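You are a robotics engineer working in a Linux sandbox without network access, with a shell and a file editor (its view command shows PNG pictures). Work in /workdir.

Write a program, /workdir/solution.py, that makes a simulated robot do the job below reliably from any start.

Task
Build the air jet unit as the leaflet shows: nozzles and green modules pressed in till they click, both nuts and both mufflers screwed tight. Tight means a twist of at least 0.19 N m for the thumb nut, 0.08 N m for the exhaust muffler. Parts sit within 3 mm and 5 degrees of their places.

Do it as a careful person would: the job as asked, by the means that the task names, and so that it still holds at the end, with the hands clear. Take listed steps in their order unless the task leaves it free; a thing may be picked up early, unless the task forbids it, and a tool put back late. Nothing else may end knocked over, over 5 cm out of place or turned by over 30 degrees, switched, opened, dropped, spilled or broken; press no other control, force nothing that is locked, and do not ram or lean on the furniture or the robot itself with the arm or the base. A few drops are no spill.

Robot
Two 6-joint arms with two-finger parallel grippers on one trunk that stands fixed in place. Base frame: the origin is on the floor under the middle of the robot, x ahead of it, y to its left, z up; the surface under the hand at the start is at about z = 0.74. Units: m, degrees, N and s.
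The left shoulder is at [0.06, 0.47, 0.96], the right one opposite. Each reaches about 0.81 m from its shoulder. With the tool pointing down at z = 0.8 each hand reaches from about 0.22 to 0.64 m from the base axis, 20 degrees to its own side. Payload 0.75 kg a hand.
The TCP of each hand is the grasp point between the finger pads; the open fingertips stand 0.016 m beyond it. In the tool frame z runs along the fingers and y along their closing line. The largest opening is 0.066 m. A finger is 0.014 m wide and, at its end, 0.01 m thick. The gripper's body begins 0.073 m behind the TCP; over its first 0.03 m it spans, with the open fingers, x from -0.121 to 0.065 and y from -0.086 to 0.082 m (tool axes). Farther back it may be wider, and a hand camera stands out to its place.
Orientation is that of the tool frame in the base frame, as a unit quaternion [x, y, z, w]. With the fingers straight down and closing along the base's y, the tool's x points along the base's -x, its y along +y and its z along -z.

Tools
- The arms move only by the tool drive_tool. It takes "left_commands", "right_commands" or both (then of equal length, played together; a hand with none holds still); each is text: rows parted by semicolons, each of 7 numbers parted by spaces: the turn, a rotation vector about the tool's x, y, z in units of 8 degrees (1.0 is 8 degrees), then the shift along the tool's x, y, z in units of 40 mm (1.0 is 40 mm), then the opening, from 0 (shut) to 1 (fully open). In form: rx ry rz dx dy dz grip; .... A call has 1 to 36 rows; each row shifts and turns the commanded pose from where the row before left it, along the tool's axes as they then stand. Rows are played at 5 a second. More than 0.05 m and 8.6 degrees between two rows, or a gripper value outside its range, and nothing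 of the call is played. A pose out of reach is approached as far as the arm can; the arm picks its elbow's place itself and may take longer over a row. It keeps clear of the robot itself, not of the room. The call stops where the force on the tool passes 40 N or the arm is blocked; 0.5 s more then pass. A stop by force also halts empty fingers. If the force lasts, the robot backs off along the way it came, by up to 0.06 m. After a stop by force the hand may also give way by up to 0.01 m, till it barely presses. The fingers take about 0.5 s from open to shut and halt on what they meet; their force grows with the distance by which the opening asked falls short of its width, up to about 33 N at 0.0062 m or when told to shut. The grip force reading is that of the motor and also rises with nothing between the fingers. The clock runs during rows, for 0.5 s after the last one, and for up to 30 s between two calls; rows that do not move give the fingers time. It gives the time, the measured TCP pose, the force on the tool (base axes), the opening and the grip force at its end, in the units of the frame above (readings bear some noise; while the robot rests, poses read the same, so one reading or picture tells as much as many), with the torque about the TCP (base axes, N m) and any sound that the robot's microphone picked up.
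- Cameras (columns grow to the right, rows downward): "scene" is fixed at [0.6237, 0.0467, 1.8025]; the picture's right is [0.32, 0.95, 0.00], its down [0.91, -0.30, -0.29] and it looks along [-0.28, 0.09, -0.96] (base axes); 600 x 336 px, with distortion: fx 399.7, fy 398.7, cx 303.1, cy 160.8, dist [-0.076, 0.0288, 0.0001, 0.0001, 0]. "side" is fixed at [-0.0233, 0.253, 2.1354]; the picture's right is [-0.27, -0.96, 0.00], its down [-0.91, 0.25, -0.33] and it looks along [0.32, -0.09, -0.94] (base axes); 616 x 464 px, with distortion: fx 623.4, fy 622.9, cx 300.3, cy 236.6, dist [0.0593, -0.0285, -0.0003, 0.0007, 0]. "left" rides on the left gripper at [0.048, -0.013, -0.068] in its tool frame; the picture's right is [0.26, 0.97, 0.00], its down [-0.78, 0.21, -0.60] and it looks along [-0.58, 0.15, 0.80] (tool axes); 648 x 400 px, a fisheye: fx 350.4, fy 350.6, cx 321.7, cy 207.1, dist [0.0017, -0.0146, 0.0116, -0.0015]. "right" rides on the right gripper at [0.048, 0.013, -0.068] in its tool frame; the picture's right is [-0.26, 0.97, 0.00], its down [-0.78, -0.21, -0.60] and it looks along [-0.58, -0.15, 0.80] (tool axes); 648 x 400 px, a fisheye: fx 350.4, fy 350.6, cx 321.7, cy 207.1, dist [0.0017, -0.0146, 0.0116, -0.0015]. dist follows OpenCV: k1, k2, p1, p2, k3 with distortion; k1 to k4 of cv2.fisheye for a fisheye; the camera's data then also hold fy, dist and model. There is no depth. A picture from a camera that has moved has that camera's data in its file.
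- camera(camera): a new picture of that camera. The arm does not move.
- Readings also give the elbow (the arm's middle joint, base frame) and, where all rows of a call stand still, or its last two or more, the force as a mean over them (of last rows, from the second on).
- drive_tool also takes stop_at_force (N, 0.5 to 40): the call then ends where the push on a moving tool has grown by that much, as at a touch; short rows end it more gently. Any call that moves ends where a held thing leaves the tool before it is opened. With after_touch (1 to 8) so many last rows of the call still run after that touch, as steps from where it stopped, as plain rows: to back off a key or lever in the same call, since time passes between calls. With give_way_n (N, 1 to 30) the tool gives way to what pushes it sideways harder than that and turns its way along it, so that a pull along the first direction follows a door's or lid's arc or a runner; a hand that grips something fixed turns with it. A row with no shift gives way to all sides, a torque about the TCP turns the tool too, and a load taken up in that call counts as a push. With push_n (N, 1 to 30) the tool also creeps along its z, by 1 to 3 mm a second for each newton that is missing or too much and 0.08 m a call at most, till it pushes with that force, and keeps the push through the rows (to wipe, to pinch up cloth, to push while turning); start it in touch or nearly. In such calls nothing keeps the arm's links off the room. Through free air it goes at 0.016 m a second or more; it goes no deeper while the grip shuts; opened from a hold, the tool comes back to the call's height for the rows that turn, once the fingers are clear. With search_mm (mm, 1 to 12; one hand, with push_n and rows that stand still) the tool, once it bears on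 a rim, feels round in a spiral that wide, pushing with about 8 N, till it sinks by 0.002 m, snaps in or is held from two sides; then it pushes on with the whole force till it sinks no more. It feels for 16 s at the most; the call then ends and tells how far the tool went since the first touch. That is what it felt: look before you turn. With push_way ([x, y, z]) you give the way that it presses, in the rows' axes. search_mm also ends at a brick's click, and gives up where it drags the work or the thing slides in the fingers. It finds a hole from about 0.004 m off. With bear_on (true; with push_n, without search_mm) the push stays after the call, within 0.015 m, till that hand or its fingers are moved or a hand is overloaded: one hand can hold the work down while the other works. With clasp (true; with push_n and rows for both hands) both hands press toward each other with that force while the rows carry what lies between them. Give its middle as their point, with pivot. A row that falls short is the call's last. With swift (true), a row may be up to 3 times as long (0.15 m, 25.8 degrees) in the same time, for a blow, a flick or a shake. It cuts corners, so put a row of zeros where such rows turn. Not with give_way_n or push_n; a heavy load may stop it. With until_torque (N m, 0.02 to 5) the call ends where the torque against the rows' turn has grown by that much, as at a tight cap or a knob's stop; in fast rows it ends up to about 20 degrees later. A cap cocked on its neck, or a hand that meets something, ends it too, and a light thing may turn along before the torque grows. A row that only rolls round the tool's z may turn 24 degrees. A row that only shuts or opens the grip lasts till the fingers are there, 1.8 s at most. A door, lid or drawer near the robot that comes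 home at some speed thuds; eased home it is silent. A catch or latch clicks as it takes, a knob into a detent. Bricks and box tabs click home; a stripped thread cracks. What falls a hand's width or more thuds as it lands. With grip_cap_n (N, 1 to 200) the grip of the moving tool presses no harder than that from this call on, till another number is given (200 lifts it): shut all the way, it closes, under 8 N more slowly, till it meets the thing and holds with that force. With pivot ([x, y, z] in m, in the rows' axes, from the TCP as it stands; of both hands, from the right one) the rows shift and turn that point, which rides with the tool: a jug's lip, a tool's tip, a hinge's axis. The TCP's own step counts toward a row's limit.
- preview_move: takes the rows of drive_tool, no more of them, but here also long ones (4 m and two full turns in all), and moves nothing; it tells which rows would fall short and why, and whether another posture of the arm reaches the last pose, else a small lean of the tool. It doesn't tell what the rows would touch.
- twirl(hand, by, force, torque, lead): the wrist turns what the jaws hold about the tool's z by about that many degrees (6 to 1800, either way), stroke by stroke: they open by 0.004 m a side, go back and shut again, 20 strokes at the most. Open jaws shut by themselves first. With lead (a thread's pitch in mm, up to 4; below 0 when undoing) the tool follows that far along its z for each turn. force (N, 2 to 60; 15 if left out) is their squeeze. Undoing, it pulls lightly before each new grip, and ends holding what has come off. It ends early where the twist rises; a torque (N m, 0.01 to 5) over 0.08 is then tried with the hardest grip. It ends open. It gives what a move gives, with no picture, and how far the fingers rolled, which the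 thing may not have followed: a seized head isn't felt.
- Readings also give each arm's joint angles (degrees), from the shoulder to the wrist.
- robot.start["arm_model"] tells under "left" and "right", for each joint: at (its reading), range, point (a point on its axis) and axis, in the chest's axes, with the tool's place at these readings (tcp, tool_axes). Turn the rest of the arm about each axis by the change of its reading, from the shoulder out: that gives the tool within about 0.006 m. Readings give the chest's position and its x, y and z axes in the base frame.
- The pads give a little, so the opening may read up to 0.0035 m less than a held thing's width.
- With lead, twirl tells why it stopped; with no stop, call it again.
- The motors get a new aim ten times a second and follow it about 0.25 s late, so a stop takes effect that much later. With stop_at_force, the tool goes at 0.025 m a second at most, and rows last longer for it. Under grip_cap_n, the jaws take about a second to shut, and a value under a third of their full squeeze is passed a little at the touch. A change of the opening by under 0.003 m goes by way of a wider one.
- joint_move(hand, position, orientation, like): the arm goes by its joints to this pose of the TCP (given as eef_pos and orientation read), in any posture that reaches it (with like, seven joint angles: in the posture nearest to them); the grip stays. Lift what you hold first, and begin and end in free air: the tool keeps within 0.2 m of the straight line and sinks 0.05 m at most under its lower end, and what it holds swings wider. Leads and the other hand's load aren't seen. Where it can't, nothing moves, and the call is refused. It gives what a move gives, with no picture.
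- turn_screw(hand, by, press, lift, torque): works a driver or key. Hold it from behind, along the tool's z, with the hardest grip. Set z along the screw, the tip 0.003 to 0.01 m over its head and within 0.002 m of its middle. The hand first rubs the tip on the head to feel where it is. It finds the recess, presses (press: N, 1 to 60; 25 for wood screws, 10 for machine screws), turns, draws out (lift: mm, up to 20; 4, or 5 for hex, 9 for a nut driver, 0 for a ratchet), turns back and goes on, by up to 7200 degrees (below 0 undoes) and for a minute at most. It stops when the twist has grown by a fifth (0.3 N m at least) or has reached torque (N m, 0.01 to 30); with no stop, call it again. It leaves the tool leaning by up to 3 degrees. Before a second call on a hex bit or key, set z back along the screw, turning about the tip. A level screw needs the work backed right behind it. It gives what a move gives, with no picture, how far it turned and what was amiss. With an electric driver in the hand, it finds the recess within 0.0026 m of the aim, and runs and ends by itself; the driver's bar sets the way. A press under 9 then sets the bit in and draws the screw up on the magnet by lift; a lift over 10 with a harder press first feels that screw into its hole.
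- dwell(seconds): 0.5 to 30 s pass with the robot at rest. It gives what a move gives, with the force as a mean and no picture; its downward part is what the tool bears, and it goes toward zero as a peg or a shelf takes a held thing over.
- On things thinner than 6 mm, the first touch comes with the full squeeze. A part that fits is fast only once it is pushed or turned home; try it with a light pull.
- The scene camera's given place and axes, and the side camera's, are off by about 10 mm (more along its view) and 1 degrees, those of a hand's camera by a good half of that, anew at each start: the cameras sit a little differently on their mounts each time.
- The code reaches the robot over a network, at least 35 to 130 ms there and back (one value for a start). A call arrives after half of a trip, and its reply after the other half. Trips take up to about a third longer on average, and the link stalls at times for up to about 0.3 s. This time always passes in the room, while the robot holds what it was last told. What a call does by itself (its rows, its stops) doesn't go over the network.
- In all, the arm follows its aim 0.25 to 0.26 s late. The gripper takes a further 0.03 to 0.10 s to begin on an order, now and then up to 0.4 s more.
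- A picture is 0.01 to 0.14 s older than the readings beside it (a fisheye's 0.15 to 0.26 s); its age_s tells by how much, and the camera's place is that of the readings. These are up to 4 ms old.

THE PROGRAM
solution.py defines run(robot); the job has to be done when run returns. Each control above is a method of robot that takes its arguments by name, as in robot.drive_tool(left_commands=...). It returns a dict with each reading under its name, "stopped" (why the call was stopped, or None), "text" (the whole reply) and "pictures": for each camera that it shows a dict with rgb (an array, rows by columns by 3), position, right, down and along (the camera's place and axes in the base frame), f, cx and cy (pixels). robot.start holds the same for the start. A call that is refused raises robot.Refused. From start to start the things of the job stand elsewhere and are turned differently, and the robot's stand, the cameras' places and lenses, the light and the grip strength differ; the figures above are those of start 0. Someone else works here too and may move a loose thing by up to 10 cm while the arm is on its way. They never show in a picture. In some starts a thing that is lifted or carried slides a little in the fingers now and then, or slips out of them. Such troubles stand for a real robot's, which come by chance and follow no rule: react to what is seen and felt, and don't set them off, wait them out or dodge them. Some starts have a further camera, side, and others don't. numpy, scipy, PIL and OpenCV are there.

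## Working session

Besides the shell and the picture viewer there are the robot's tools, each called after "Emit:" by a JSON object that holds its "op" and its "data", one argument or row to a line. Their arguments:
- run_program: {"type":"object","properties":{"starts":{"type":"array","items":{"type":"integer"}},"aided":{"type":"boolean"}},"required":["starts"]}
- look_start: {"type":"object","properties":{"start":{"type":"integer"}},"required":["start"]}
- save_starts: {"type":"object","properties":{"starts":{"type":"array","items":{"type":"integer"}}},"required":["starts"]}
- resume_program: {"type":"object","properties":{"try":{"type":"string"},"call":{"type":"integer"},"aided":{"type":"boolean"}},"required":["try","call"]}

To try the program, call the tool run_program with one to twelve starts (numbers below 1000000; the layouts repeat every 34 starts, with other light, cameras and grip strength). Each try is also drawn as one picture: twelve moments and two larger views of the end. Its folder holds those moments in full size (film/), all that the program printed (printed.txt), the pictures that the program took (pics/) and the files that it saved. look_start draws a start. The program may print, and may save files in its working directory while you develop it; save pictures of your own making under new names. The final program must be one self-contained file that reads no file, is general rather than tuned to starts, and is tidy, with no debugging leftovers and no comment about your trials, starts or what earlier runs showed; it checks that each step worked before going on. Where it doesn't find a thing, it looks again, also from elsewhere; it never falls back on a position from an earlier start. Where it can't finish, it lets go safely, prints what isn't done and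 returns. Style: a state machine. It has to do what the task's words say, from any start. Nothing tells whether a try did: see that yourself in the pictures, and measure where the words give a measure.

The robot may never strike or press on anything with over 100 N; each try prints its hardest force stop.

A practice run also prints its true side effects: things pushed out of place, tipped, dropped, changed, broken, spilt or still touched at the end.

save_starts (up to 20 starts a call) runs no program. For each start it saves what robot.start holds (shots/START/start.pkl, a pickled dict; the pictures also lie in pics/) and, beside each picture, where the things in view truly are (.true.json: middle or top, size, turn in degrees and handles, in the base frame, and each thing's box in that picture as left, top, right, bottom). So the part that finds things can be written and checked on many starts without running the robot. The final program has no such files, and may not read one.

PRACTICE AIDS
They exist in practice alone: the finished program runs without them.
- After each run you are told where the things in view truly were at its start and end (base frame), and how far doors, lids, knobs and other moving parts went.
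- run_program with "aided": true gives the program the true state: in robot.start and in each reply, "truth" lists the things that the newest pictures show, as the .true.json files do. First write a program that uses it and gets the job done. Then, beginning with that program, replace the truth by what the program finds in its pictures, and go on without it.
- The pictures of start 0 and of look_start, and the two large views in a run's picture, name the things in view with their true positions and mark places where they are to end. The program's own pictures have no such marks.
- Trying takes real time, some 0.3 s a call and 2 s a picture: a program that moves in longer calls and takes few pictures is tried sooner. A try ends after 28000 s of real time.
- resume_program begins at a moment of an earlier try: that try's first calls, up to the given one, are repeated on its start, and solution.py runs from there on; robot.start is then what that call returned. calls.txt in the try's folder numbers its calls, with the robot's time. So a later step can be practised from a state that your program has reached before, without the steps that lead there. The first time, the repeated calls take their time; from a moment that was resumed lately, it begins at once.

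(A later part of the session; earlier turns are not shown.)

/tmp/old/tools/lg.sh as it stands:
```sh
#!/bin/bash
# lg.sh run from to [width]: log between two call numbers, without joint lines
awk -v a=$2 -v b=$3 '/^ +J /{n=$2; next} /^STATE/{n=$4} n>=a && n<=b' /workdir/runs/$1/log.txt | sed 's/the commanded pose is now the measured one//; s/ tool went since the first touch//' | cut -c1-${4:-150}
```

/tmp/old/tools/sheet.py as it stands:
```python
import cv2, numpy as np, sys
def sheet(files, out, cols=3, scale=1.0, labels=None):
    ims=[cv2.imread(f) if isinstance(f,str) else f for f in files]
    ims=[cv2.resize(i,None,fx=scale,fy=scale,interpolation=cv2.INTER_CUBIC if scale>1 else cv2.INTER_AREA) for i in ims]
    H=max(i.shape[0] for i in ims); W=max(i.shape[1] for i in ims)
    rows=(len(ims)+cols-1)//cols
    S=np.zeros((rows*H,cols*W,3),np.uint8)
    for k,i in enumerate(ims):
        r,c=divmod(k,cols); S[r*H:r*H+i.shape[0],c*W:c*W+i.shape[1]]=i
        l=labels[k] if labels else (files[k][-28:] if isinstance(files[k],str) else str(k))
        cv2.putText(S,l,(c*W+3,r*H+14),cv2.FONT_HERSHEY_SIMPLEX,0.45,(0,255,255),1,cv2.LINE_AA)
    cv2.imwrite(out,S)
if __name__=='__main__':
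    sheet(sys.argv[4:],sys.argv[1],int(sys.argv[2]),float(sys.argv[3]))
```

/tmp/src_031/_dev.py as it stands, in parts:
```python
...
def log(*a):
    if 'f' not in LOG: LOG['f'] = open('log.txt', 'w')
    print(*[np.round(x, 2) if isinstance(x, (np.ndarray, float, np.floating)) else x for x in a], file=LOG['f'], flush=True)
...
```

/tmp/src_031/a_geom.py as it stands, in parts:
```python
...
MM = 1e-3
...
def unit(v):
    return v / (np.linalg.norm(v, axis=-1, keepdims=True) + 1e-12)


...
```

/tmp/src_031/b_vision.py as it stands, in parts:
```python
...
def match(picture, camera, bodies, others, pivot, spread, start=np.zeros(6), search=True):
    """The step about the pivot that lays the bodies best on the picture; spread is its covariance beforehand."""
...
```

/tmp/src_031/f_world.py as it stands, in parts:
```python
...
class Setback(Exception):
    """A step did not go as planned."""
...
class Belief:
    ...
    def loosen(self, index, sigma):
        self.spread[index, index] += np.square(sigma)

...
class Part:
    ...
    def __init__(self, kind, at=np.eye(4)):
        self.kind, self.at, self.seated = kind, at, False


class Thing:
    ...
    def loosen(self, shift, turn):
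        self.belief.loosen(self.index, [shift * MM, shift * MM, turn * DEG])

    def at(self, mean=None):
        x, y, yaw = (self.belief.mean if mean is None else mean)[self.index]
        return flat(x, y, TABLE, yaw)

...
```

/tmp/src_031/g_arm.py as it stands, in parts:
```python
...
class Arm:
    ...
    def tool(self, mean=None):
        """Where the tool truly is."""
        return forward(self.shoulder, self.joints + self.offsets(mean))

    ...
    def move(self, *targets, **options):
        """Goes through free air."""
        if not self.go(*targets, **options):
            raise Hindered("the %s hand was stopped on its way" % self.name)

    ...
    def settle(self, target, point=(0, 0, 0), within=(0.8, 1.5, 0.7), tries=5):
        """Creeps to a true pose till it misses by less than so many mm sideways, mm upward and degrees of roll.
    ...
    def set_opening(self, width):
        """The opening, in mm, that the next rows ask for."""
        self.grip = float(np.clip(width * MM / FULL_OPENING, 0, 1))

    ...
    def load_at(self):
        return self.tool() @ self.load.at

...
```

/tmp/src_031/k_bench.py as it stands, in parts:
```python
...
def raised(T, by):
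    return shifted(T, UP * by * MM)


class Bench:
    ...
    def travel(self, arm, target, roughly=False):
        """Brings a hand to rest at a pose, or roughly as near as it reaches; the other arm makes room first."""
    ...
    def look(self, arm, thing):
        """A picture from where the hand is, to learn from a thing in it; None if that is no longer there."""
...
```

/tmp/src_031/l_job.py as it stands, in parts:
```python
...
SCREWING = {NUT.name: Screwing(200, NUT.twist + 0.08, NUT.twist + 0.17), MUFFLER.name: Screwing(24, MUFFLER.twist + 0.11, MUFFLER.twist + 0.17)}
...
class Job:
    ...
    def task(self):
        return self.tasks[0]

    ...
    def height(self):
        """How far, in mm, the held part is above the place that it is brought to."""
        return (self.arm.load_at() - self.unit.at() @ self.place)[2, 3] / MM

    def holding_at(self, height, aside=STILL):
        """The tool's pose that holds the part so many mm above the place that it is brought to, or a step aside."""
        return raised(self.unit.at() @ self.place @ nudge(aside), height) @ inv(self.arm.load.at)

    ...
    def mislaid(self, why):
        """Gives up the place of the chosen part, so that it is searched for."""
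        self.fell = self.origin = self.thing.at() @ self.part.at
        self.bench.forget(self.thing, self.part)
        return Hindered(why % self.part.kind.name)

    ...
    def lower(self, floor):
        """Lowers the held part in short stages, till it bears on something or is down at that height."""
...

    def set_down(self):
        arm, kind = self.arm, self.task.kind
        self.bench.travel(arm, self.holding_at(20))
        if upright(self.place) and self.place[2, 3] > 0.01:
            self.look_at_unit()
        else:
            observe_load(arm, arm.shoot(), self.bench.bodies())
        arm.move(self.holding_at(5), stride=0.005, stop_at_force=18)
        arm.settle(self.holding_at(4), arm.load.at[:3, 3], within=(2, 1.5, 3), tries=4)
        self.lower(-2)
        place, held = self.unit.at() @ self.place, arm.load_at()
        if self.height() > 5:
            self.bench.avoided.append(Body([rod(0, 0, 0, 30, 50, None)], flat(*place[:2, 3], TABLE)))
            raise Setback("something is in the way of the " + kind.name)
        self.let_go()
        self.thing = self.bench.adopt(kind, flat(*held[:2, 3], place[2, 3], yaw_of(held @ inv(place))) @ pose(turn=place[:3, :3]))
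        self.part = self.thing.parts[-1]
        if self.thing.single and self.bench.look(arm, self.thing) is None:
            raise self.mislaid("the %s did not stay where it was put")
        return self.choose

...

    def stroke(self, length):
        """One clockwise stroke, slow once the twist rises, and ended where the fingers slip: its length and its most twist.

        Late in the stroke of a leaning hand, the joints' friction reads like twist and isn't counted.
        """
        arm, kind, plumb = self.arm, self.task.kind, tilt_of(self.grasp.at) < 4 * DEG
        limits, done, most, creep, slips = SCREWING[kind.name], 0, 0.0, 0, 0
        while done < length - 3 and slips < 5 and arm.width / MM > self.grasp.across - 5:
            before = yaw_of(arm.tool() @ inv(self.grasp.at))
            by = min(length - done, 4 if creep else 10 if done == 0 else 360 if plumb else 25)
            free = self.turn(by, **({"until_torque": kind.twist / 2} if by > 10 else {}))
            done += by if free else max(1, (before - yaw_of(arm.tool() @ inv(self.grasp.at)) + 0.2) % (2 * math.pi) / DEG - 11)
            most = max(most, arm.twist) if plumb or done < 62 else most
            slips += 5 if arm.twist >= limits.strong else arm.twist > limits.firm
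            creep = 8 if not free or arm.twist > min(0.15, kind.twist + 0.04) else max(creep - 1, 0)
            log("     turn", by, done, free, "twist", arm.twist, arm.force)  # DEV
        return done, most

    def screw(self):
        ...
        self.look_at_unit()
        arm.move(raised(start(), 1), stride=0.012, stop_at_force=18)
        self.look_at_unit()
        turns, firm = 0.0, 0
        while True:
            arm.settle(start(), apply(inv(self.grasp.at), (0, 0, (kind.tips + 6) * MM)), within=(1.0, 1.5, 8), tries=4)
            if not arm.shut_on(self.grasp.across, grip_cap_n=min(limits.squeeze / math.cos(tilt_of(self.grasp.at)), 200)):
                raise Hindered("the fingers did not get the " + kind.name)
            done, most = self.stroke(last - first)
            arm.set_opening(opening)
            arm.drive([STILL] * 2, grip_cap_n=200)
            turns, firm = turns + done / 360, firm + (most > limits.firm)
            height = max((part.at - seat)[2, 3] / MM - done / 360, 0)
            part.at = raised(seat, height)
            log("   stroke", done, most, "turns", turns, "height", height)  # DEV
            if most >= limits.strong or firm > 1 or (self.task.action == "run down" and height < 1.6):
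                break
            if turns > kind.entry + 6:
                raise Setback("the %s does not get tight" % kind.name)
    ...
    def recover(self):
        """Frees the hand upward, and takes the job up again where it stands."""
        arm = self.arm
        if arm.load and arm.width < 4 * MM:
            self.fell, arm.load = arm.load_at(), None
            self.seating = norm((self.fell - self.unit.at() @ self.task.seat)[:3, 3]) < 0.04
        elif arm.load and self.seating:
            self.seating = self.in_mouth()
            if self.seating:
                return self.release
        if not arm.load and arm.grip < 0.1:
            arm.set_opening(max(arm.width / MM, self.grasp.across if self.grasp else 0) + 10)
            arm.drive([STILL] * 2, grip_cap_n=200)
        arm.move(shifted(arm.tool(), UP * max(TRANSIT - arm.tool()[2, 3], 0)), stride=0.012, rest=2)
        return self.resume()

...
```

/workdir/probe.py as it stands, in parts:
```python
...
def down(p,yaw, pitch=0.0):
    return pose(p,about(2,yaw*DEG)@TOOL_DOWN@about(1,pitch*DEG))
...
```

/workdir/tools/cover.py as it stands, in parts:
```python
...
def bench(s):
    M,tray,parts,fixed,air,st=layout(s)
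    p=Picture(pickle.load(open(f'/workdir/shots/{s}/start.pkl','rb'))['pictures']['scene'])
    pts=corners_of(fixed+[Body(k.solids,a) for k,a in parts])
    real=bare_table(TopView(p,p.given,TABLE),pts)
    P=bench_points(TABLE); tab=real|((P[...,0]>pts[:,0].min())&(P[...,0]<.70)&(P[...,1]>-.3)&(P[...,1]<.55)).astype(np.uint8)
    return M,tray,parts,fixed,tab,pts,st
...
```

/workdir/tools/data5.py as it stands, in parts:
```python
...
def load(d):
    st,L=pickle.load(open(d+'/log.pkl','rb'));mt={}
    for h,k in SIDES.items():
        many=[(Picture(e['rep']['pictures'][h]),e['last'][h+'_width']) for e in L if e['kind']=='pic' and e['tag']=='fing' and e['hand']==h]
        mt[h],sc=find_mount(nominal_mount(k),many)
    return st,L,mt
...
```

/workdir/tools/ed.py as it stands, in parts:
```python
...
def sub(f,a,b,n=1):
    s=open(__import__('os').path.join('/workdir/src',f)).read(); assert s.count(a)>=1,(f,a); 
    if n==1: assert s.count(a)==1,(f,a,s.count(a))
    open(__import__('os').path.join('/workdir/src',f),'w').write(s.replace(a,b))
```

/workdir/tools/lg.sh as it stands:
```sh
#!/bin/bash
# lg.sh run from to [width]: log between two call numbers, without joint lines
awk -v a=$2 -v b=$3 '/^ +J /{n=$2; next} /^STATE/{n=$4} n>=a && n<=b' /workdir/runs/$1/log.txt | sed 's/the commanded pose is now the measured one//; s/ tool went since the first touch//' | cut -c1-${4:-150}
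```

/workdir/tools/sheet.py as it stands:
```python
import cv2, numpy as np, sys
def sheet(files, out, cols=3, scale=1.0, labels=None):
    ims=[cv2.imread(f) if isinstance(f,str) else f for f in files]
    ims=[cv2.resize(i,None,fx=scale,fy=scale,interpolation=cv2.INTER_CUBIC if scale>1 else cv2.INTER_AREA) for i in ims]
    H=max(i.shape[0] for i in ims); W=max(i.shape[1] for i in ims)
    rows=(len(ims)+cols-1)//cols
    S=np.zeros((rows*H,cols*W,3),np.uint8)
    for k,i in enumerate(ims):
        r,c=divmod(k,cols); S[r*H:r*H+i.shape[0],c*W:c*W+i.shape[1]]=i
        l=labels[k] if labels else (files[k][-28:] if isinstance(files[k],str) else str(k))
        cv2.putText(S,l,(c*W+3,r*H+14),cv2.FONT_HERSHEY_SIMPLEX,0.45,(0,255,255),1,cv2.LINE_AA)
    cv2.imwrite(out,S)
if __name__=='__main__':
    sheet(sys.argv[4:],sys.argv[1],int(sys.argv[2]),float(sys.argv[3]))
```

View /workdir/runs/031_start216/film.png

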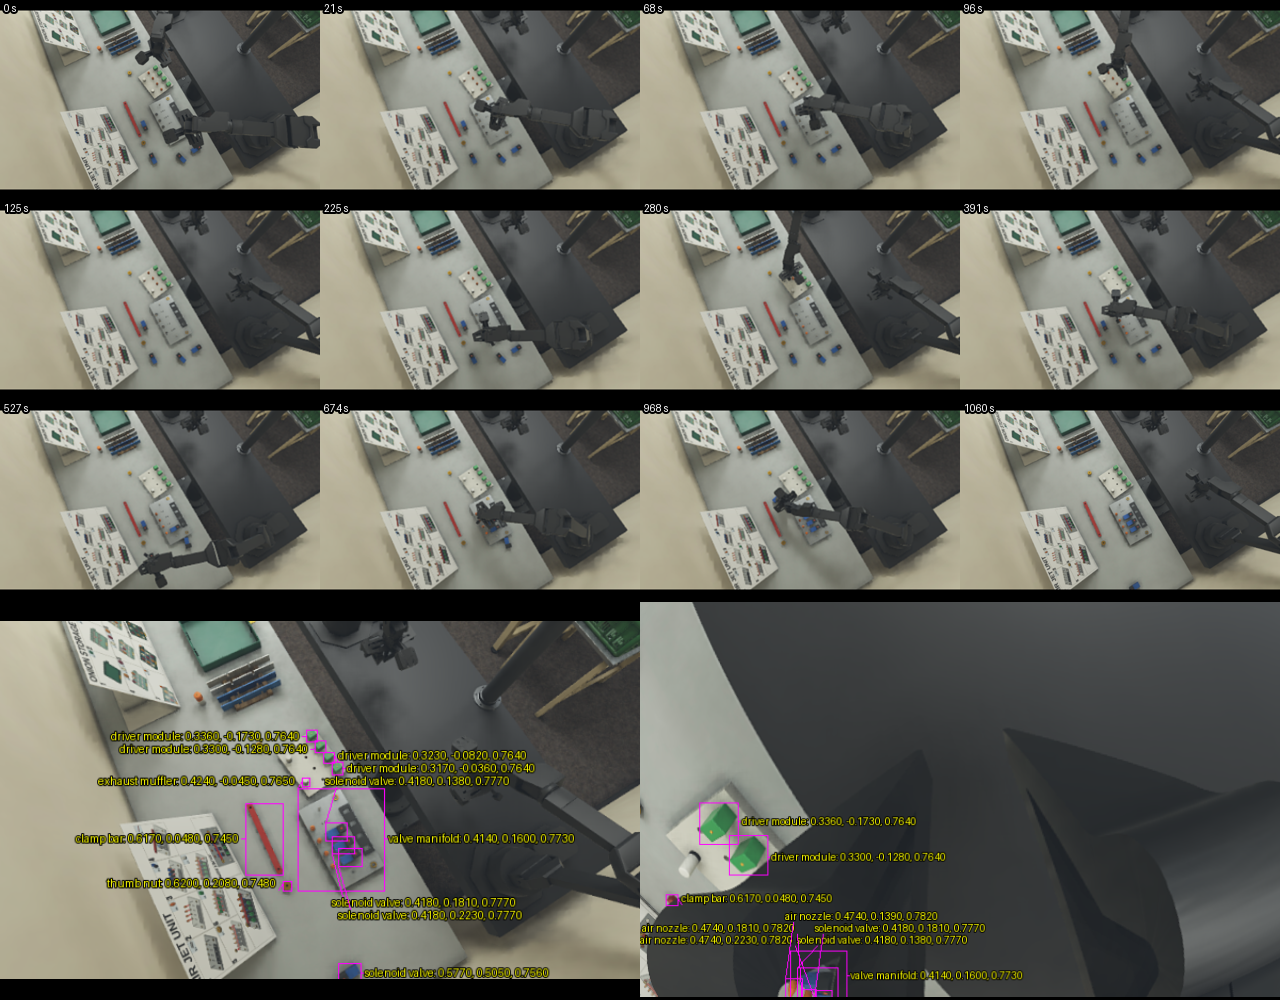

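```bash
cd /workdir; python3 tools/sheet.py /tmp/s.png 2 1.0 runs/031_start216/o0{83,84,85,86}_p.jpg; tools/lg.sh 031_start216 364 373 170 | cut -c1-150 | head -40; tools/lg.sh 031_start216 205 240 170 | grep -v "slid$\|   J " | cut -c1-150 | head -50
```

```text
STATE carry call 364 t 830.2 fit valve
   drop 4.59 [580. 260. 740.] False
STATE set_down call 364 t 830.2 fit valve
   pic 85 call 367 left
   load valve 0.01 1 [-0.05  0.01 -0.1 ] [-0.01 -0.02 -0.  ] 
   load valve 0.0 0 [-0.07 -0.   -0.02] [ 0.   -0.02 -0.01] slid
   load valve 0.01 1 [0.13 0.   0.01] [-0.   -0.    0.01] slid
   load valve 0.0 0 [-0.16 -0.   -0.06] [ 0.01 -0.02 -0.02] slid
   load valve 0.01 1 [0.35 0.   0.12] [-0.01  0.01  0.03] slid
   load valve 0.0 0 [0.13 0.   0.04] [-0.    0.05  0.01] slid
   load valve 0.01 1 [-0.11  0.   -0.08] [-0.    0.01 -0.01] slid
   load valve 0.01 1 [ 0.33 -0.04  0.32] [-0.    0.2   0.08] slid
   load valve 0.01 1 [-0.33 -0.   -0.22] [ 0.02  0.04 -0.03] slid
   load valve 0.03 4 [ 0.26 -0.17  0.38] [0.04 0.18 0.29] slid
   unsettled [ -6.41   3.69 -13.97] [ 1.13  1.23 -0.34]
   lower 13.47 17.76 [-11.1   3.6  21.6]
SETBACK call 373 set_down something is in the way of the valve
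STATE recover call 373 t 853.4 fit valve
STATE review call 206 t 394.4 fit nozzle
   pic 49 call 207 left
   obs manifold 0.88 234 [0.18 0.1  0.14] [0.14 0.02 0.06]
   part nozzle 1.0 44 [ 0.03  0.01 -0.05] [-0.4   0.87 -0.04]
STATE choose call 207 t 394.4 fit valve
   pick 0.41 left tilt 0.0 across 24 [372.   388.78 764.  ]
STATE approach call 207 t 394.4 fit valve
   pic 50 call 210 left
   obs valve 0.96 136 [0.02 0.15 0.46] [-0.03 -0.04 -0.14]
STATE grip call 210 t 402.2 fit valve
   settled 1 [ 0.01  0.1  -0.19] [-0.08  0.11  0.04]
   shut 23.1 32.8 [-2.3  1.5  0.5]
STATE lift call 213 t 406.4 fit valve
   pic 51 call 215 left
   load valve 0.95 116 [-0.46  0.04 -0.79] [-0.19  0.25  0.11] 
STATE carry call 215 t 408.6 fit valve
   drop 0.4 [419.72 227.32 762.  ] True
STATE align call 215 t 408.6 fit valve
   STOP left [ 3.5 -2.  -1.3] stopped in row 9 (left hand): the held thing left the tool; 
SETBACK call 217 align the valve has left the fingers
STATE recover call 217 t 413.1 fit valve
STATE retrieve call 219 t 415.6 fit valve
   pic 52 call 221 left
   obs manifold 0.98 248 [-1.86 -0.31 -0.75] [-0.01  0.06  0.08]
   pic 53 call 224 left
   obs manifold 0.91 269 [-0.08 -0.61 -0.08] [-0.05 -0.03  0.04]
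   fallen 10.45 0.99 122 0.88 89 1.0 [405.98 330.05 750.89] 88.53
   fallen 10.37 0.99 122 0.88 85 0.98 [405.94 330.03 750.97] 88.6
   fallen 7.31 0.98 122 0.86 85 0.98 [405.92 330.   751.06] 88.81
   fallen 7.15 0.96 119 0.88 86 0.98 [405.97 330.03 750.92] 88.67
   fallen 4.16 0.71 75 0.76 68 0.71 [377.67 312.85 751.32] 90.12
   fallen 4.05 0.71 72 0.75 70 0.7 [377.68 312.82 751.33] 90.08
   fallen 4.02 0.68 84 0.62 67 0.69 [383.7  335.71 751.37] 90.97
   fallen 3.95 0.7 73 0.78 62 0.7 [399.92 306.85 751.25] 89.49
   fallen 3.92 0.67 83 0.6 65 0.69 [383.7  335.7  751.34] 90.76
   fallen 3.64 0.69 74 0.75 51 0.76 [388.51 309.96 763.43] 179.85
found fallen valve [405.98 330.05 751.9 ] 90.0
STATE choose call 224 t 423.4 fit valve
   pick 0.45 left tilt 0.0 across 24 [463.88 398.49 764.  ]
STATE approach call 224 t 423.4 fit valve
   pic 54 call 227 left
   obs valve 0.96 134 [ 0.31 -0.67  0.49] [-0.04 -0.12 -0.19]
STATE grip call 227 t 457.9 fit valve
   settled 1 [-1.   -0.26 -0.38] [-0.16  0.23 -0.04]
   shut 23.2 33.2 [-1.8  1.   3.2]
STATE lift call 230 t 462.1 fit valve
   pic 55 call 232 left
   load valve 0.82 113 [ 0.33  0.09 -0.75] [0.38 0.23 0.27] 
STATE carry call 232 t 464.2 fit valve
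   drop 0.4 [418.8  226.42 762.  ] True
```

View /tmp/s.png

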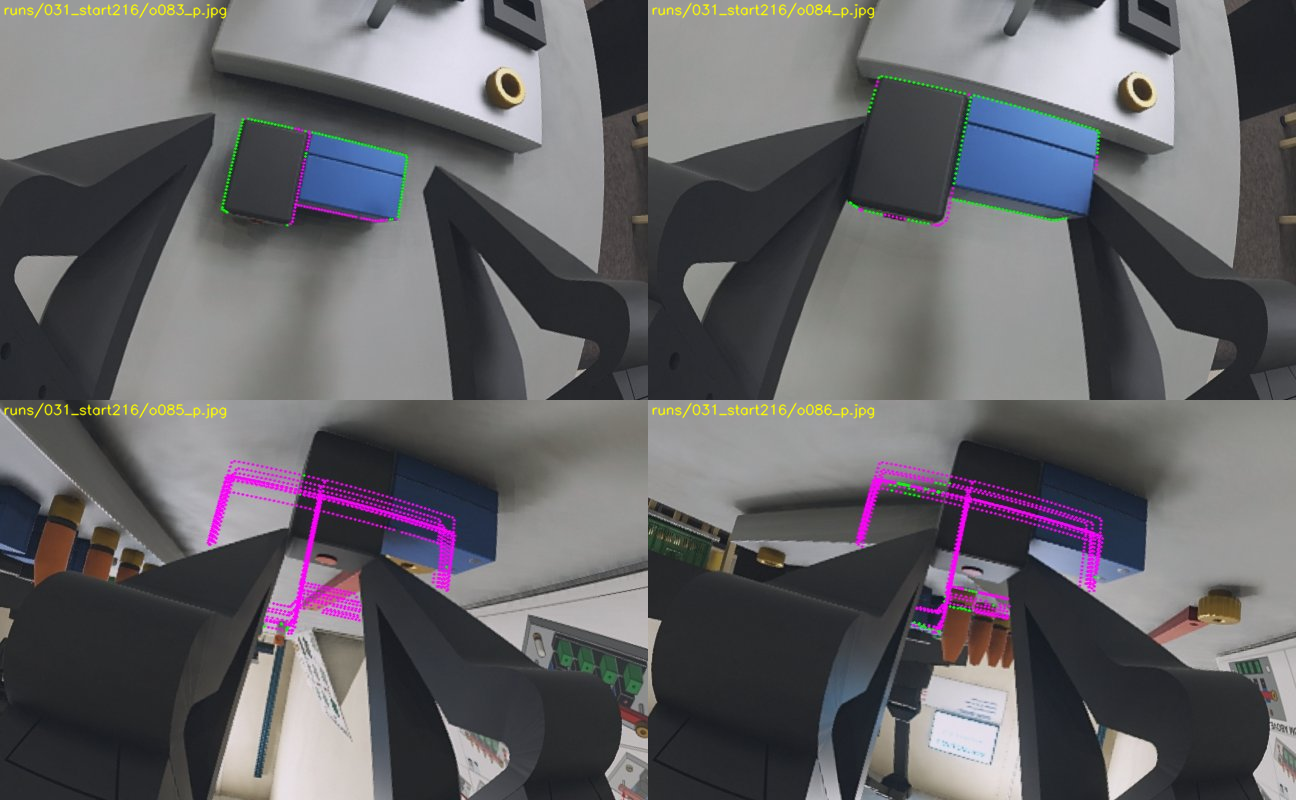

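```bash
cd /workdir; python3 - <<'EOF'
import sys; sys.path.insert(0,'tools')
from ed import sub
sub('l_job.py','''    def set_down(self):
        arm, kind = self.arm, self.task.kind
        self.bench.travel(arm, self.holding_at(20))
''','''    def set_down(self):
        """Stands the part at its place. One that isn't seen in the fingers may hang lower, so it feels its way down."""
        arm, kind = self.arm, self.task.kind
        self.bench.travel(arm, self.holding_at(40 if arm.load.missed else 20))
''')
sub('l_job.py','''        arm.move(self.holding_at(5), stride=0.005, stop_at_force=18)
        arm.settle(self.holding_at(4), arm.load.at[:3, 3], within=(2, 1.5, 3), tries=4)
        self.lower(-2)
        place, held = self.unit.at() @ self.place, arm.load_at()
        if self.height() > 5:
''','''        if arm.load.missed:
            self.lower(4)
        else:
            arm.move(self.holding_at(5), stride=0.005, stop_at_force=18)
            arm.settle(self.holding_at(4), arm.load.at[:3, 3], within=(2, 1.5, 3), tries=4)
        self.lower(-2)
        place, held, early = self.unit.at() @ self.place, arm.load_at(), self.height() > 5
        if early and not arm.load.missed and self.setbacks < 6:
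''')
sub('l_job.py','''        if self.thing.single and self.bench.look(arm, self.thing) is None:
            raise self.mislaid("the %s did not stay''','''        if early or (self.thing.single and self.bench.look(arm, self.thing) is None):
            raise self.mislaid("the %s did not stay''')
EOF
tools/lg.sh 031_start217 690 745 190 | grep -v "slid$\|   J " | cut -c1-190; echo; tools/lg.sh 031_start228 240 262 170 | grep -v "slid$\|   J " | cut -c1-150
```

```text
   settled 2 [-0.37 -0.76 -0.21] [ 0.04 -0.06 -0.34]
   shut 25.0 24.8 [-0.4  0.6  0.2]
     turn 10 10 True twist 0.1 [0.3 0.5 0.5]
   STOP left [ 1.9 -1.3  0.5] stopped in row 3 (left hand): the torque grew by the amount asked; 
     turn 315 25.61 False twist 0.02 [ 0.5  0.9 -0.5]
     turn 4 29.61 True twist 0.21 [0.  0.2 0.4]
     turn 4 33.61 True twist 0.26 [-1.9  0.3 -0.5]
     turn 4 37.61 True twist 0.34 [-1.1  0.2  0.1]
     turn 4 41.61 True twist 0.39 [-0.2 -0.8 -0.8]
   stroke 41.61 0.39 turns 1.4 height 0
   pic 130 call 701 left
   obs manifold 0.78 350 [-0.64 -0.35 -0.49] [-0.11  0.13 -0.08]
   part nut 0.84 81 [-0.37  0.08 -0.81] [-0.08 -0.24 -0.23]
STATE choose call 701 t 1282.3 tighten nut
STATE screw call 701 t 1282.3 tighten nut
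   strokes left 0.0 160 485
   pic 131 call 704 left
   obs manifold 0.89 499 [ 1.09 -0.36 -0.03] [-0.15 -0.05 -0.03]
   pic 132 call 706 left
   obs manifold 0.88 470 [ 0.04 -0.28  0.16] [-0.09  0.05 -0.03]
   settled 0 [ 0.46 -0.43 -1.35] [0.05 0.07 0.12]
   shut 24.6 23.7 [-0.1  0.   5.6]
     turn 10 10 True twist 0.13 [-1.8  1.9  1.9]
   STOP left [ 1.9 -3.8  0.7] stopped in row 8 (left hand): the held thing left the tool; 
     turn 315 137.36 False twist 0.01 [ 0.5 -2.   0.2]
   stroke 137.36 0.13 turns 0.38 height 0
   pic 133 call 714 left
   obs manifold 0.83 512 [-4.65  0.06  0.52] [-0.19  0.03 -2.04]
   unsettled [-28.79 -22.02   0.29] [-0.78  0.97 -2.88]
   shut 0.0 17.4 [ 0.  18.4  4.9]
SETBACK call 719 screw the fingers did not get the nut
STATE recover call 719 t 1303.6 tighten nut
   STOP left [ 5.  -0.2 -0.6] left hand out of reach, approached as far as the arm can: row 1 (row 1: the arm can't take that pose from this posture; short by 0.0 m and 4.0 degrees)
STATE choose call 722 t 1308.5 tighten nut
STATE screw call 722 t 1308.5 tighten nut
   strokes left 0.0 160 485
   pic 134 call 724 left
   obs manifold 0.9 422 [-3.85 -0.97  0.38] [-0.16 -0.02 -1.91]
   STOP left [-2.8  4.1 -0.4] stopped in row 4 (left hand): the force on the tool changed by as much as was asked; the commanded pose now lies on the row's line, as far along as the tool got
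SETBACK call 726 screw the left hand was stopped on its way
STATE recover call 726 t 1314.7 tighten nut
STATE choose call 727 t 1316.6 tighten nut
STATE screw call 727 t 1316.6 tighten nut
   strokes left 0.0 160 485
   pic 135 call 729 left
   obs manifold 0.89 471 [-2.   -1.51 -0.73] [-0.29 -0.06 -1.16]
   pic 136 call 731 left
   obs manifold 0.86 428 [-1.31 -0.52  1.03] [-0.2  -0.09 -0.65]
   unsettled [ 1.86 -0.11 -0.54] [-0.05 -0.12  0.12]
   shut 25.0 24.0 [ 2.7 -5.4 -0.1]
     turn 10 10 True twist 0.19 [ 1.4 -1.8 -0.9]
     turn 4 14 True twist 0.13 [-0.6 -1.3  1.3]
     turn 4 18 True twist 0.05 [ 1.  -3.2 -0.6]
     turn 4 22 True twist 0.19 [ 1.3 -3.7 -0.8]
     turn 4 26 True twist 0.32 [ 0.8 -4.4 -0.6]
     turn 4 30 True twist 0.29 [-0.8  1.2 -0.7]
     turn 4 34 True twist 0.25 [ 0.4 -4.7  0.4]
     turn 4 38 True twist 0.18 [-1.6  1.  -1.9]
     turn 4 42 True twist 0.17 [-1.5 -0.8  0. ]

   pic 54 call 243 left
   obs nozzle 1.0 66 [-0.14 -1.14  1.31] [-0.15 -0.02 -0.19]
STATE grip call 243 t 473.9 fit nozzle
   settled 0 [ 0.72  0.14 -0.7 ] [-0.02 -0.11  0.23]
   shut 13.1 32.5 [ 0.6 -0.4  3.8]
STATE lift call 245 t 477.0 fit nozzle
   pic 55 call 247 left
   load nozzle 0.91 48 [-0.53  0.26 -0.97] [-0.14 -0.78 -0.01] 
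STATE carry call 247 t 479.2 fit nozzle
   drop 0.02 [387.35 110.46 764.  ] True
STATE align call 247 t 479.2 fit nozzle
   pic 56 call 250 left
   obs manifold 0.47 96 [-1.56  1.28 -4.1 ] [ 0.36 -0.07 -0.2 ]
   obs manifold 0.33 86 [-1.76  0.04 -3.43] [ 0.25 -0.21  0.95]
SETBACK call 250 align the manifold is not where it was
STATE recover call 250 t 484.1 fit nozzle
STATE search call 251 t 487.1 fit nozzle
   pic 57 call 254 left
   sighted manifold 0.68 0.32 0.17 275.0
   sighted manifold 0.52 0.11 -0.02 90.0
   obs manifold 0.88 253 [-2.61  0.31  0.22] [-0.04  0.    1.59]
   obs manifold 0.9 260 [-0.69 -1.79  0.19] [-0.03  0.    1.76]
   obs manifold 0.41 93 [  3.75 -12.97   0.45] [-0.09 -0.05  0.19]
   obs manifold 0.9 260 [-0.69 -1.79  0.19] [-0.03  0.    1.76]
found manifold [317.22 168.12] -83.24
STATE carry call 254 t 491.8 fit nozzle
   drop 0.03 [386.2  112.85 764.  ] True
STATE align call 254 t 491.8 fit nozzle
   pic 58 call 257 left
   obs manifold 0.25 97 [ 1.   -0.63 -2.34] [ 0.2  -0.26 -0.22]
   obs manifold 0.48 100 [ 1.55 -0.3  -3.81] [ 0.32  0.   -1.01]
   load nozzle 0.92 49 [-0.38  0.21 -1.07] [-0.11 -0.47 -0.01] 
   settled 0 [0.05 0.03 0.21] [0.04 0.06 0.15]
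   pic 59 call 260 left
   obs manifold 0.59 107 [-1.04  0.1  -1.28] [ 0.03 -0.2   0.  ]
   load nozzle 0.92 48 [-0.5   0.21 -0.97] [-0.   -0.54 -0.  ] 
   aligned [-1.08 -0.15 -0.97 -0.05 -0.14  0.1 ]
STATE sink call 260 t 505.6 fit nozzle
   lower 7.97 10.17 [-1.5  1.4  5.9]
STATE click call 261 t 507.0 fit nozzle
      [262] ['heard: snap']
   STOP left [-0.1  1.2  3. ] the left: [0.0, 0.0, -0.0062] | heard: snap | stopped in row 3 (left hand): it sank and bears again, or is held from two
```

```bash
cd /workdir; tools/lg.sh 031_start217 706 790 230 | grep -v "slid$" | cut -c1-200 | head -100; python3 tools/sheet.py /tmp/s.png 2 1.0 runs/031_start217/o{132,133,134,136}_p.jpg
```

```text
   shut 24.6 23.7 [-0.1  0.   5.6]
     turn 10 10 True twist 0.13 [-1.8  1.9  1.9]
   STOP left [ 1.9 -3.8  0.7] stopped in row 8 (left hand): the held thing left the tool; 
     turn 315 137.36 False twist 0.01 [ 0.5 -2.   0.2]
   stroke 137.36 0.13 turns 0.38 height 0
   pic 133 call 714 left
   obs manifold 0.83 512 [-4.65  0.06  0.52] [-0.19  0.03 -2.04]
   unsettled [-28.79 -22.02   0.29] [-0.78  0.97 -2.88]
   shut 0.0 17.4 [ 0.  18.4  4.9]
SETBACK call 719 screw the fingers did not get the nut
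STATE recover call 719 t 1303.6 tighten nut
   STOP left [ 5.  -0.2 -0.6] left hand out of reach, approached as far as the arm can: row 1 (row 1: the arm can't take that pose from this posture; short by 0.0 m and 4.0 degrees)
STATE choose call 722 t 1308.5 tighten nut
STATE screw call 722 t 1308.5 tighten nut
   strokes left 0.0 160 485
   pic 134 call 724 left
   obs manifold 0.9 422 [-3.85 -0.97  0.38] [-0.16 -0.02 -1.91]
   STOP left [-2.8  4.1 -0.4] stopped in row 4 (left hand): the force on the tool changed by as much as was asked; the commanded pose now lies on the row's line, as far along as the tool got
SETBACK call 726 screw the left hand was stopped on its way
STATE recover call 726 t 1314.7 tighten nut
STATE choose call 727 t 1316.6 tighten nut
STATE screw call 727 t 1316.6 tighten nut
   strokes left 0.0 160 485
   pic 135 call 729 left
   obs manifold 0.89 471 [-2.   -1.51 -0.73] [-0.29 -0.06 -1.16]
   pic 136 call 731 left
   obs manifold 0.86 428 [-1.31 -0.52  1.03] [-0.2  -0.09 -0.65]
   unsettled [ 1.86 -0.11 -0.54] [-0.05 -0.12  0.12]
   shut 25.0 24.0 [ 2.7 -5.4 -0.1]
     turn 10 10 True twist 0.19 [ 1.4 -1.8 -0.9]
     turn 4 14 True twist 0.13 [-0.6 -1.3  1.3]
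     turn 4 18 True twist 0.05 [ 1.  -3.2 -0.6]
     turn 4 22 True twist 0.19 [ 1.3 -3.7 -0.8]
     turn 4 26 True twist 0.32 [ 0.8 -4.4 -0.6]
     turn 4 30 True twist 0.29 [-0.8  1.2 -0.7]
     turn 4 34 True twist 0.25 [ 0.4 -4.7  0.4]
     turn 4 38 True twist 0.18 [-1.6  1.  -1.9]
     turn 4 42 True twist 0.17 [-1.5 -0.8  0. ]
     turn 4 46 True twist 0.13 [-0.1 -3.  -0.8]
     turn 4 50 True twist 0.13 [-1.5  0.4  0. ]
     turn 4 54 True twist 0.24 [ 0.4 -1.3 -0.1]
     turn 4 58 True twist 0.35 [ 0.2 -1.2  0.3]
     turn 4 62 True twist 0.23 [ 0.7 -3.2 -0.4]
     turn 4 66 True twist 0.23 [ 1.9 -2.4 -0.5]
     turn 4 70 True twist 0.19 [ 1.5 -2.8 -0.5]
     turn 4 74 True twist 0.14 [ 0.8 -1.8 -0.1]
     turn 4 78 True twist 0.09 [ 0.3 -2.3 -0.6]
     turn 4 82 True twist 0.17 [ 2.3 -2.2 -0.3]
     turn 4 86 True twist 0.3 [-1.1  0.5 -1. ]
     turn 4 90 True twist 0.31 [ 0.2 -1.5 -0.8]
   stroke 90 0.35 turns 0.25 height 0
   pic 137 call 761 left
   obs manifold 0.88 477 [-2.14 -1.76  0.53] [-0.2  -0.   -0.71]
   settled 3 [ 0.7  -0.45  1.24] [-0.2   0.1  -0.14]
   shut 24.5 23.8 [-2.1  2.2  2.2]
     turn 10 10 True twist 0.16 [-3.2  2.7  0.1]
     turn 4 14 True twist 0.14 [-2.6  2.6  0.9]
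     turn 4 18 True twist 0.1 [-1.9  3.2  1.3]
     turn 4 22 True twist 0.2 [-3.   3.   0.8]
     turn 4 26 True twist 0.33 [-1.3  0.2  1.4]
     turn 4 30 True twist 0.31 [-2.1  2.5  0.7]
     turn 4 34 True twist 0.26 [-3.2  3.2  0.6]
     turn 4 38 True twist 0.24 [-1.8  1.7  1. ]
     turn 4 42 True twist 0.16 [-2.9  3.5  0.3]
     turn 4 46 True twist 0.13 [-2.5  4.2  0.2]
     turn 4 50 True twist 0.13 [-3.4  1.3 -0.9]
     turn 4 54 True twist 0.24 [-0.9  1.8  0.4]
     turn 4 58 True twist 0.31 [-2.6  3.4  0.2]
     turn 4 62 True twist 0.28 [-1.8 -0.3  2.5]
     turn 4 66 True twist 0.25 [-1.2 -0.8  2.9]
     turn 4 70 True twist 0.21 [-3.   0.8  1. ]
     turn 4 74 True twist 0.14 [-3.8  3.6  0.1]
     turn 4 78 True twist 0.08 [-2.3  1.6  2. ]
     turn 4 82 True twist 0.2 [-3.   2.7  0.4]
     turn 4 86 True twist 0.37 [-1.8  1.2  2. ]
   stroke 86 0.37 turns 0.49 height 0
   pic 138 call 788 left
   obs manifold 0.83 619 [-3.3  -0.85  0.46] [ 0.06  0.15 -0.44]
   part nut 0.96 89 [ 0.15 -0.12 -0.15] [ 0.01 -0.14  0.55]
STATE choose call 788 t 1371.6 fit module
   pick 1.01 right tilt 0.0 across 28 [329.27 -93.15 779.  ]
STATE approach call 788 t 1371.6 fit module
```

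View /tmp/s.png

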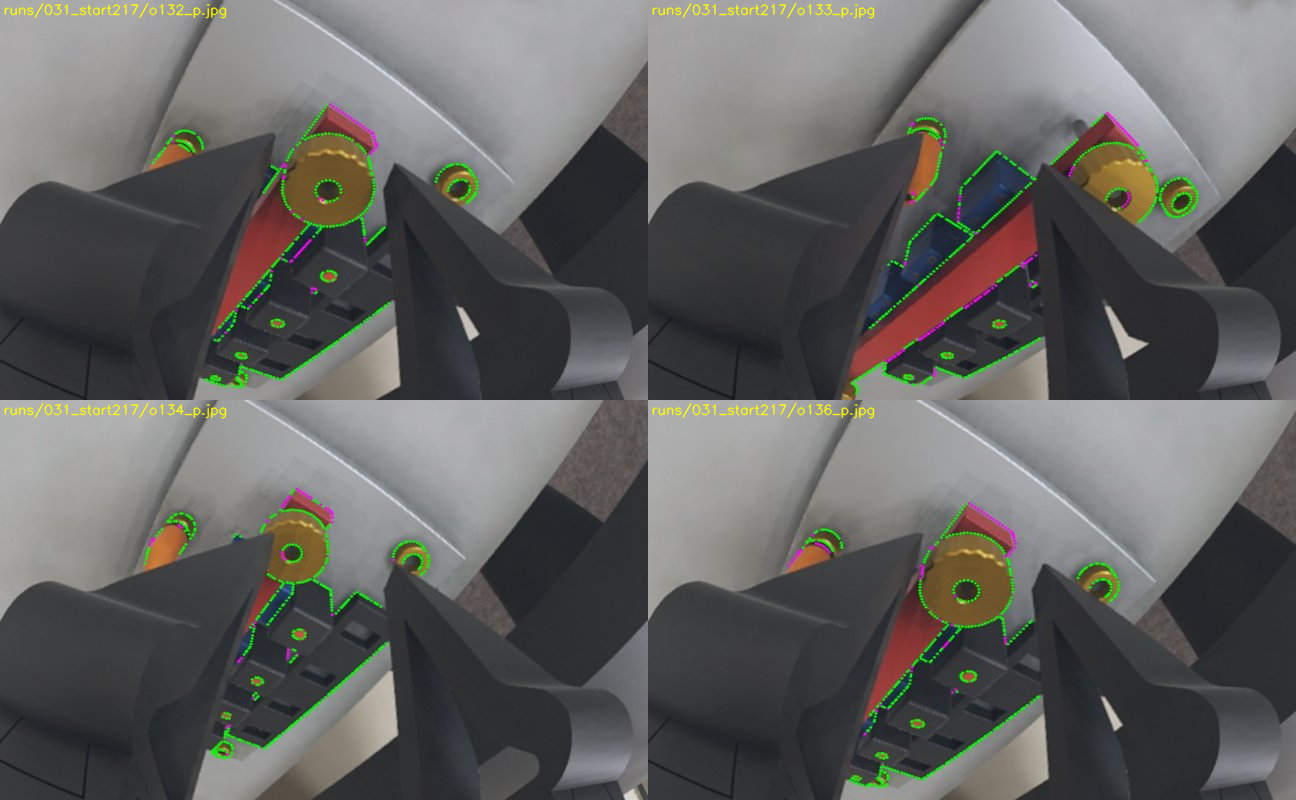

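```bash
cd /workdir; python3 - <<'EOF'
import glob,re,numpy as np
def nums(l): return np.array(re.findall(r'-?\d+\.?\d*(?:e-?\d+)?',l),float)
rows={'manifold':[],'tray':[]}
for f in sorted(glob.glob('runs/02[569]_*/log.txt')+glob.glob('runs/03*/log.txt')):
    st=None;prev=''
    for l in open(f):
        if l.startswith('STATE'): st=l.split()[1]; sl=l.strip()
        if st=='screw' and 'left the tool' in l: print(f,sl,l.strip()[:90])
        m=re.match(r'   obs (manifold|tray) ',l)
        if m and st not in('survey','calibrate','search','retrieve') and prev.startswith('   pic'):
            v=nums(l)
            if v[0]>=.5 and v[1]>=15: rows[m[1]].append((np.hypot(v[2],v[3]),abs(v[7]),v[0],f.split('/')[1],sl))
        prev=l
for k,r in rows.items():
    a=np.array([x[:2] for x in r]); print(k,len(a),np.percentile(a,[50,90,99,99.7],axis=0).round(2).T)
    for x in sorted(r,key=lambda x:-x[1])[:14]: print('  ',np.round(x[:3],2),*x[3:])
EOF
```

```text
runs/025_start83/log.txt STATE screw call 779 t 1362.2 tighten nut STOP left [ 2.9 -3.7  0.3] stopped in row 1 (left hand): the held thing left the tool; the
runs/025_start83/log.txt STATE screw call 779 t 1362.2 tighten nut STOP left [ 3.9 -2.9  0.9] stopped in row 1 (left hand): the held thing left the tool; the
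runs/025_start86/log.txt STATE screw call 939 t 1735.5 tighten muffler STOP left [-0.6  1.2 -0.2] stopped in row 1 (left hand): the held thing left the tool; the
runs/025_start97/log.txt STATE screw call 848 t 1480.6 tighten nut STOP left [ 2.4 -1.3  3.3] stopped in row 6 (left hand): the held thing left the tool; the
runs/026_start113/log.txt STATE screw call 1096 t 1899.8 tighten muffler STOP left [ 7.  -3.   0.7] stopped in row 5 (left hand): the held thing left the tool; the
runs/031_start217/log.txt STATE screw call 701 t 1282.3 tighten nut STOP left [ 1.9 -3.8  0.7] stopped in row 8 (left hand): the held thing left the tool; the
manifold 5298 [[0.47 1.39 2.54 3.27]
 [0.05 0.17 0.37 0.51]]
   [4.65 2.04 0.83] 031_start217 STATE screw call 701 t 1282.3 tighten nut
   [3.97 1.91 0.9 ] 031_start217 STATE screw call 722 t 1308.5 tighten nut
   [2.51 1.16 0.89] 031_start217 STATE screw call 727 t 1316.6 tighten nut
   [2.6  0.94 0.83] 031_start233 STATE screw call 577 t 1114.1 tighten nut
   [0.72 0.78 0.95] 031_start228 STATE align call 274 t 536.7 fit valve
   [2.77 0.71 0.88] 031_start217 STATE screw call 727 t 1316.6 tighten nut
   [1.95 0.69 0.85] 029_start164 STATE screw call 968 t 1765.0 tighten muffler
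   [0.88 0.69 0.69] 030_start171 STATE screw call 1054 t 1852.0 tighten muffler
   [1.11 0.67 0.65] 029_start150 STATE review call 354 t 701.2 fit valve
   [1.41 0.65 0.86] 031_start217 STATE screw call 727 t 1316.6 tighten nut
   [2.54 0.61 0.88] 026_start113 STATE screw call 626 t 1153.2 tighten nut
   [2.06 0.6  0.86] 031_start233 STATE screw call 577 t 1114.1 tighten nut
   [0.98 0.56 0.54] 029_start152 STATE align call 725 t 1340.8 fit module
   [2.46 0.55 0.81] 026_start129 STATE screw call 479 t 842.7 run down nut
tray 563 [[0.97 2.05 3.32 3.94]
 [0.12 0.39 0.84 0.98]]
   [4.71 1.11 0.82] 030_start202 STATE approach call 299 t 648.2 fit nozzle
   [3.25 1.05 0.95] 031_start217 STATE approach call 132 t 287.9 fit nozzle
   [2.21 0.95 1.  ] 029_start158 STATE approach call 670 t 1283.7 fit muffler
   [2.54 0.94 0.94] 030_start203 STATE approach call 620 t 1154.3 fit module
   [3.29 0.85 0.87] 026_start105 STATE approach call 619 t 1115.4 fit module
   [3.08 0.85 0.9 ] 030_start170 STATE approach call 710 t 1433.5 fit module
   [1.88 0.84 0.93] 026_start109 STATE approach call 653 t 1161.7 fit module
   [1.41 0.81 0.95] 026_start108 STATE approach call 619 t 1085.5 fit module
   [1.52 0.79 0.99] 030_start170 STATE approach call 198 t 399.9 fit nozzle
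   [2.67 0.76 0.87] 031_start226 STATE approach call 594 t 1005.4 fit module
   [1.64 0.69 0.86] 029_start158 STATE approach call 527 t 1025.4 fit module
   [3.58 0.69 0.94] 031_start217 STATE approach call 178 t 359.8 fit nozzle
   [3.58 0.66 0.94] 031_start220 STATE approach call 690 t 1288.4 fit module
   [3.01 0.64 0.9 ] 026_start104 STATE approach call 532 t 993.7 fit module
```

```bash
cd /workdir; python3 - <<'EOF'
import sys; sys.path.insert(0,'tools')
from ed import sub
sub('f_world.py','''        self.kind, self.at, self.seated = kind, at, False''','''        self.kind, self.at, self.seated, self.snug = kind, at, False, False''')
sub('l_job.py','''    def stroke(self, length):
        """One clockwise stroke, slow once the twist rises, and ended where the fingers slip: its length and its most twist.
''','''    def stroke(self, length, snug):
        """One clockwise stroke, slow on a snug part or once the twist rises, and ended where the fingers slip: its length and its most twist.
''')
sub('l_job.py','''        limits, done, most, creep, slips = SCREWING[kind.name], 0, 0.0, 0, 0
''','''        limits, done, most, creep, slips = SCREWING[kind.name], 0, 0.0, 12 * snug, 0
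''')
sub('l_job.py','''            creep = 8 if not free or arm.twist > min(0.15, kind.twist + 0.04) else max(creep - 1, 0)''','''            creep = max(creep - 1, 8 * (not free or arm.twist > min(0.15, kind.twist + 0.04)))''')
sub('l_job.py','''            done, most = self.stroke(last - first)
            arm.set_opening(opening)
''','''            done, most = self.stroke(last - first, part.snug)
            if arm.width < 4 * MM:
                self.unit.loosen(8, 4)
                raise Setback("the fingers slid off the " + kind.name)
            if most > limits.firm:
                part.snug = True
                self.unit.loosen(1.5, 0.7)
            arm.set_opening(opening)
''')
sub('l_job.py','''        if not arm.load and arm.grip < 0.1:
            arm.set_opening(''','''        if not arm.load and arm.grip < 0.1:
            if arm.width < 4 * MM:
                arm.move(raised(arm.tool(), 25), stride=0.012)
            arm.set_opening(''')
EOF
for r in "025_start83 779 830" "025_start86 939 975" "025_start97 848 880" "026_start113 1096 1135"; do echo == $r; tools/lg.sh $r 200 | grep -v "slid$\|   pic " | grep -B6 -A7 "left the tool" | cut -c1-150 | head -24; done; grep -A3 "left the tool" runs/031_start217/log.txt | grep -A3 "row 8" | cut -c1-160;  grep -B3 "row 8 (left hand): the held" runs/031_start217/log.txt | cut -c1-160
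```

```text
== 025_start83 779 830
     turn 4 58 True twist 0.24 [ 3.5 -5.1 -4.3]
     turn 4 62 True twist 0.13 [ 3.7 -4.8 -5. ]
     turn 4 66 True twist 0.13 [ 6.2 -5.9 -1.4]
     turn 4 70 True twist 0.18 [ 5.1 -6.3 -4.4]
     turn 4 74 True twist 0.27 [ 4.6 -6.2 -3.4]
     turn 4 78 True twist 0.05 [ 4.1 -4.3  0.1]
   STOP left [ 2.9 -3.7  0.3] stopped in row 1 (left hand): the held thing left the tool; 
     turn 4 79 False twist 0.02 [-3.4  3.8 -1.1]
     turn 4 83 True twist 0.02 [-2.9  1.7 -0.4]
     turn 4 87 True twist 0.02 [-6.1  5.4  0.8]
     turn 4 91 True twist 0.07 [-4.8  4.4  0.6]
     turn 4 95 True twist 0.01 [-6.5  5.5  0.6]
     turn 4 99 True twist 0.04 [-2.1  0.8  0.6]
     turn 4 103 True twist 0.04 [-4.4  3.2  0.9]
== 025_start86 939 975
== 025_start97 848 880
== 026_start113 1096 1135
   STOP left [ 1.9 -3.8  0.7] stopped in row 8 (left hand): the held thing left the tool; the commanded pose is now the measured one
      J 710 l 0 [-55.97  43.2  -19.45   1.52  67.79 -26.88] [ 0.07 -1.39 -0.3  -0.16 -0.1   0.3 ] 0.1
     turn 315 137.36 False twist 0.01 [ 0.5 -2.   0.2]
      J 711 l 2 [-55.76  43.24 -19.53   1.52  67.82 -26.7 ] [-0.13 -1.43 -0.23 -0.17 -0.13  0.12] 36.1
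      J 708 l 1 [ -56.66   43.03  -19.08    1.05   69.41 -154.28] [ 0.33 -0.45 -0.17  0.16 -0.15  0.64] 25.1
     turn 10 10 True twist 0.13 [-1.8  1.9  1.9]
      J 709 l 14 [-55.98  43.17 -19.43   1.52  67.79 -26.56] [ -0.35  -0.59   0.18  -0.31   1.48 187.92] 0.1
   STOP left [ 1.9 -3.8  0.7] stopped in row 8 (left hand): the held thing left the tool; the commanded pose is now the measured one
```

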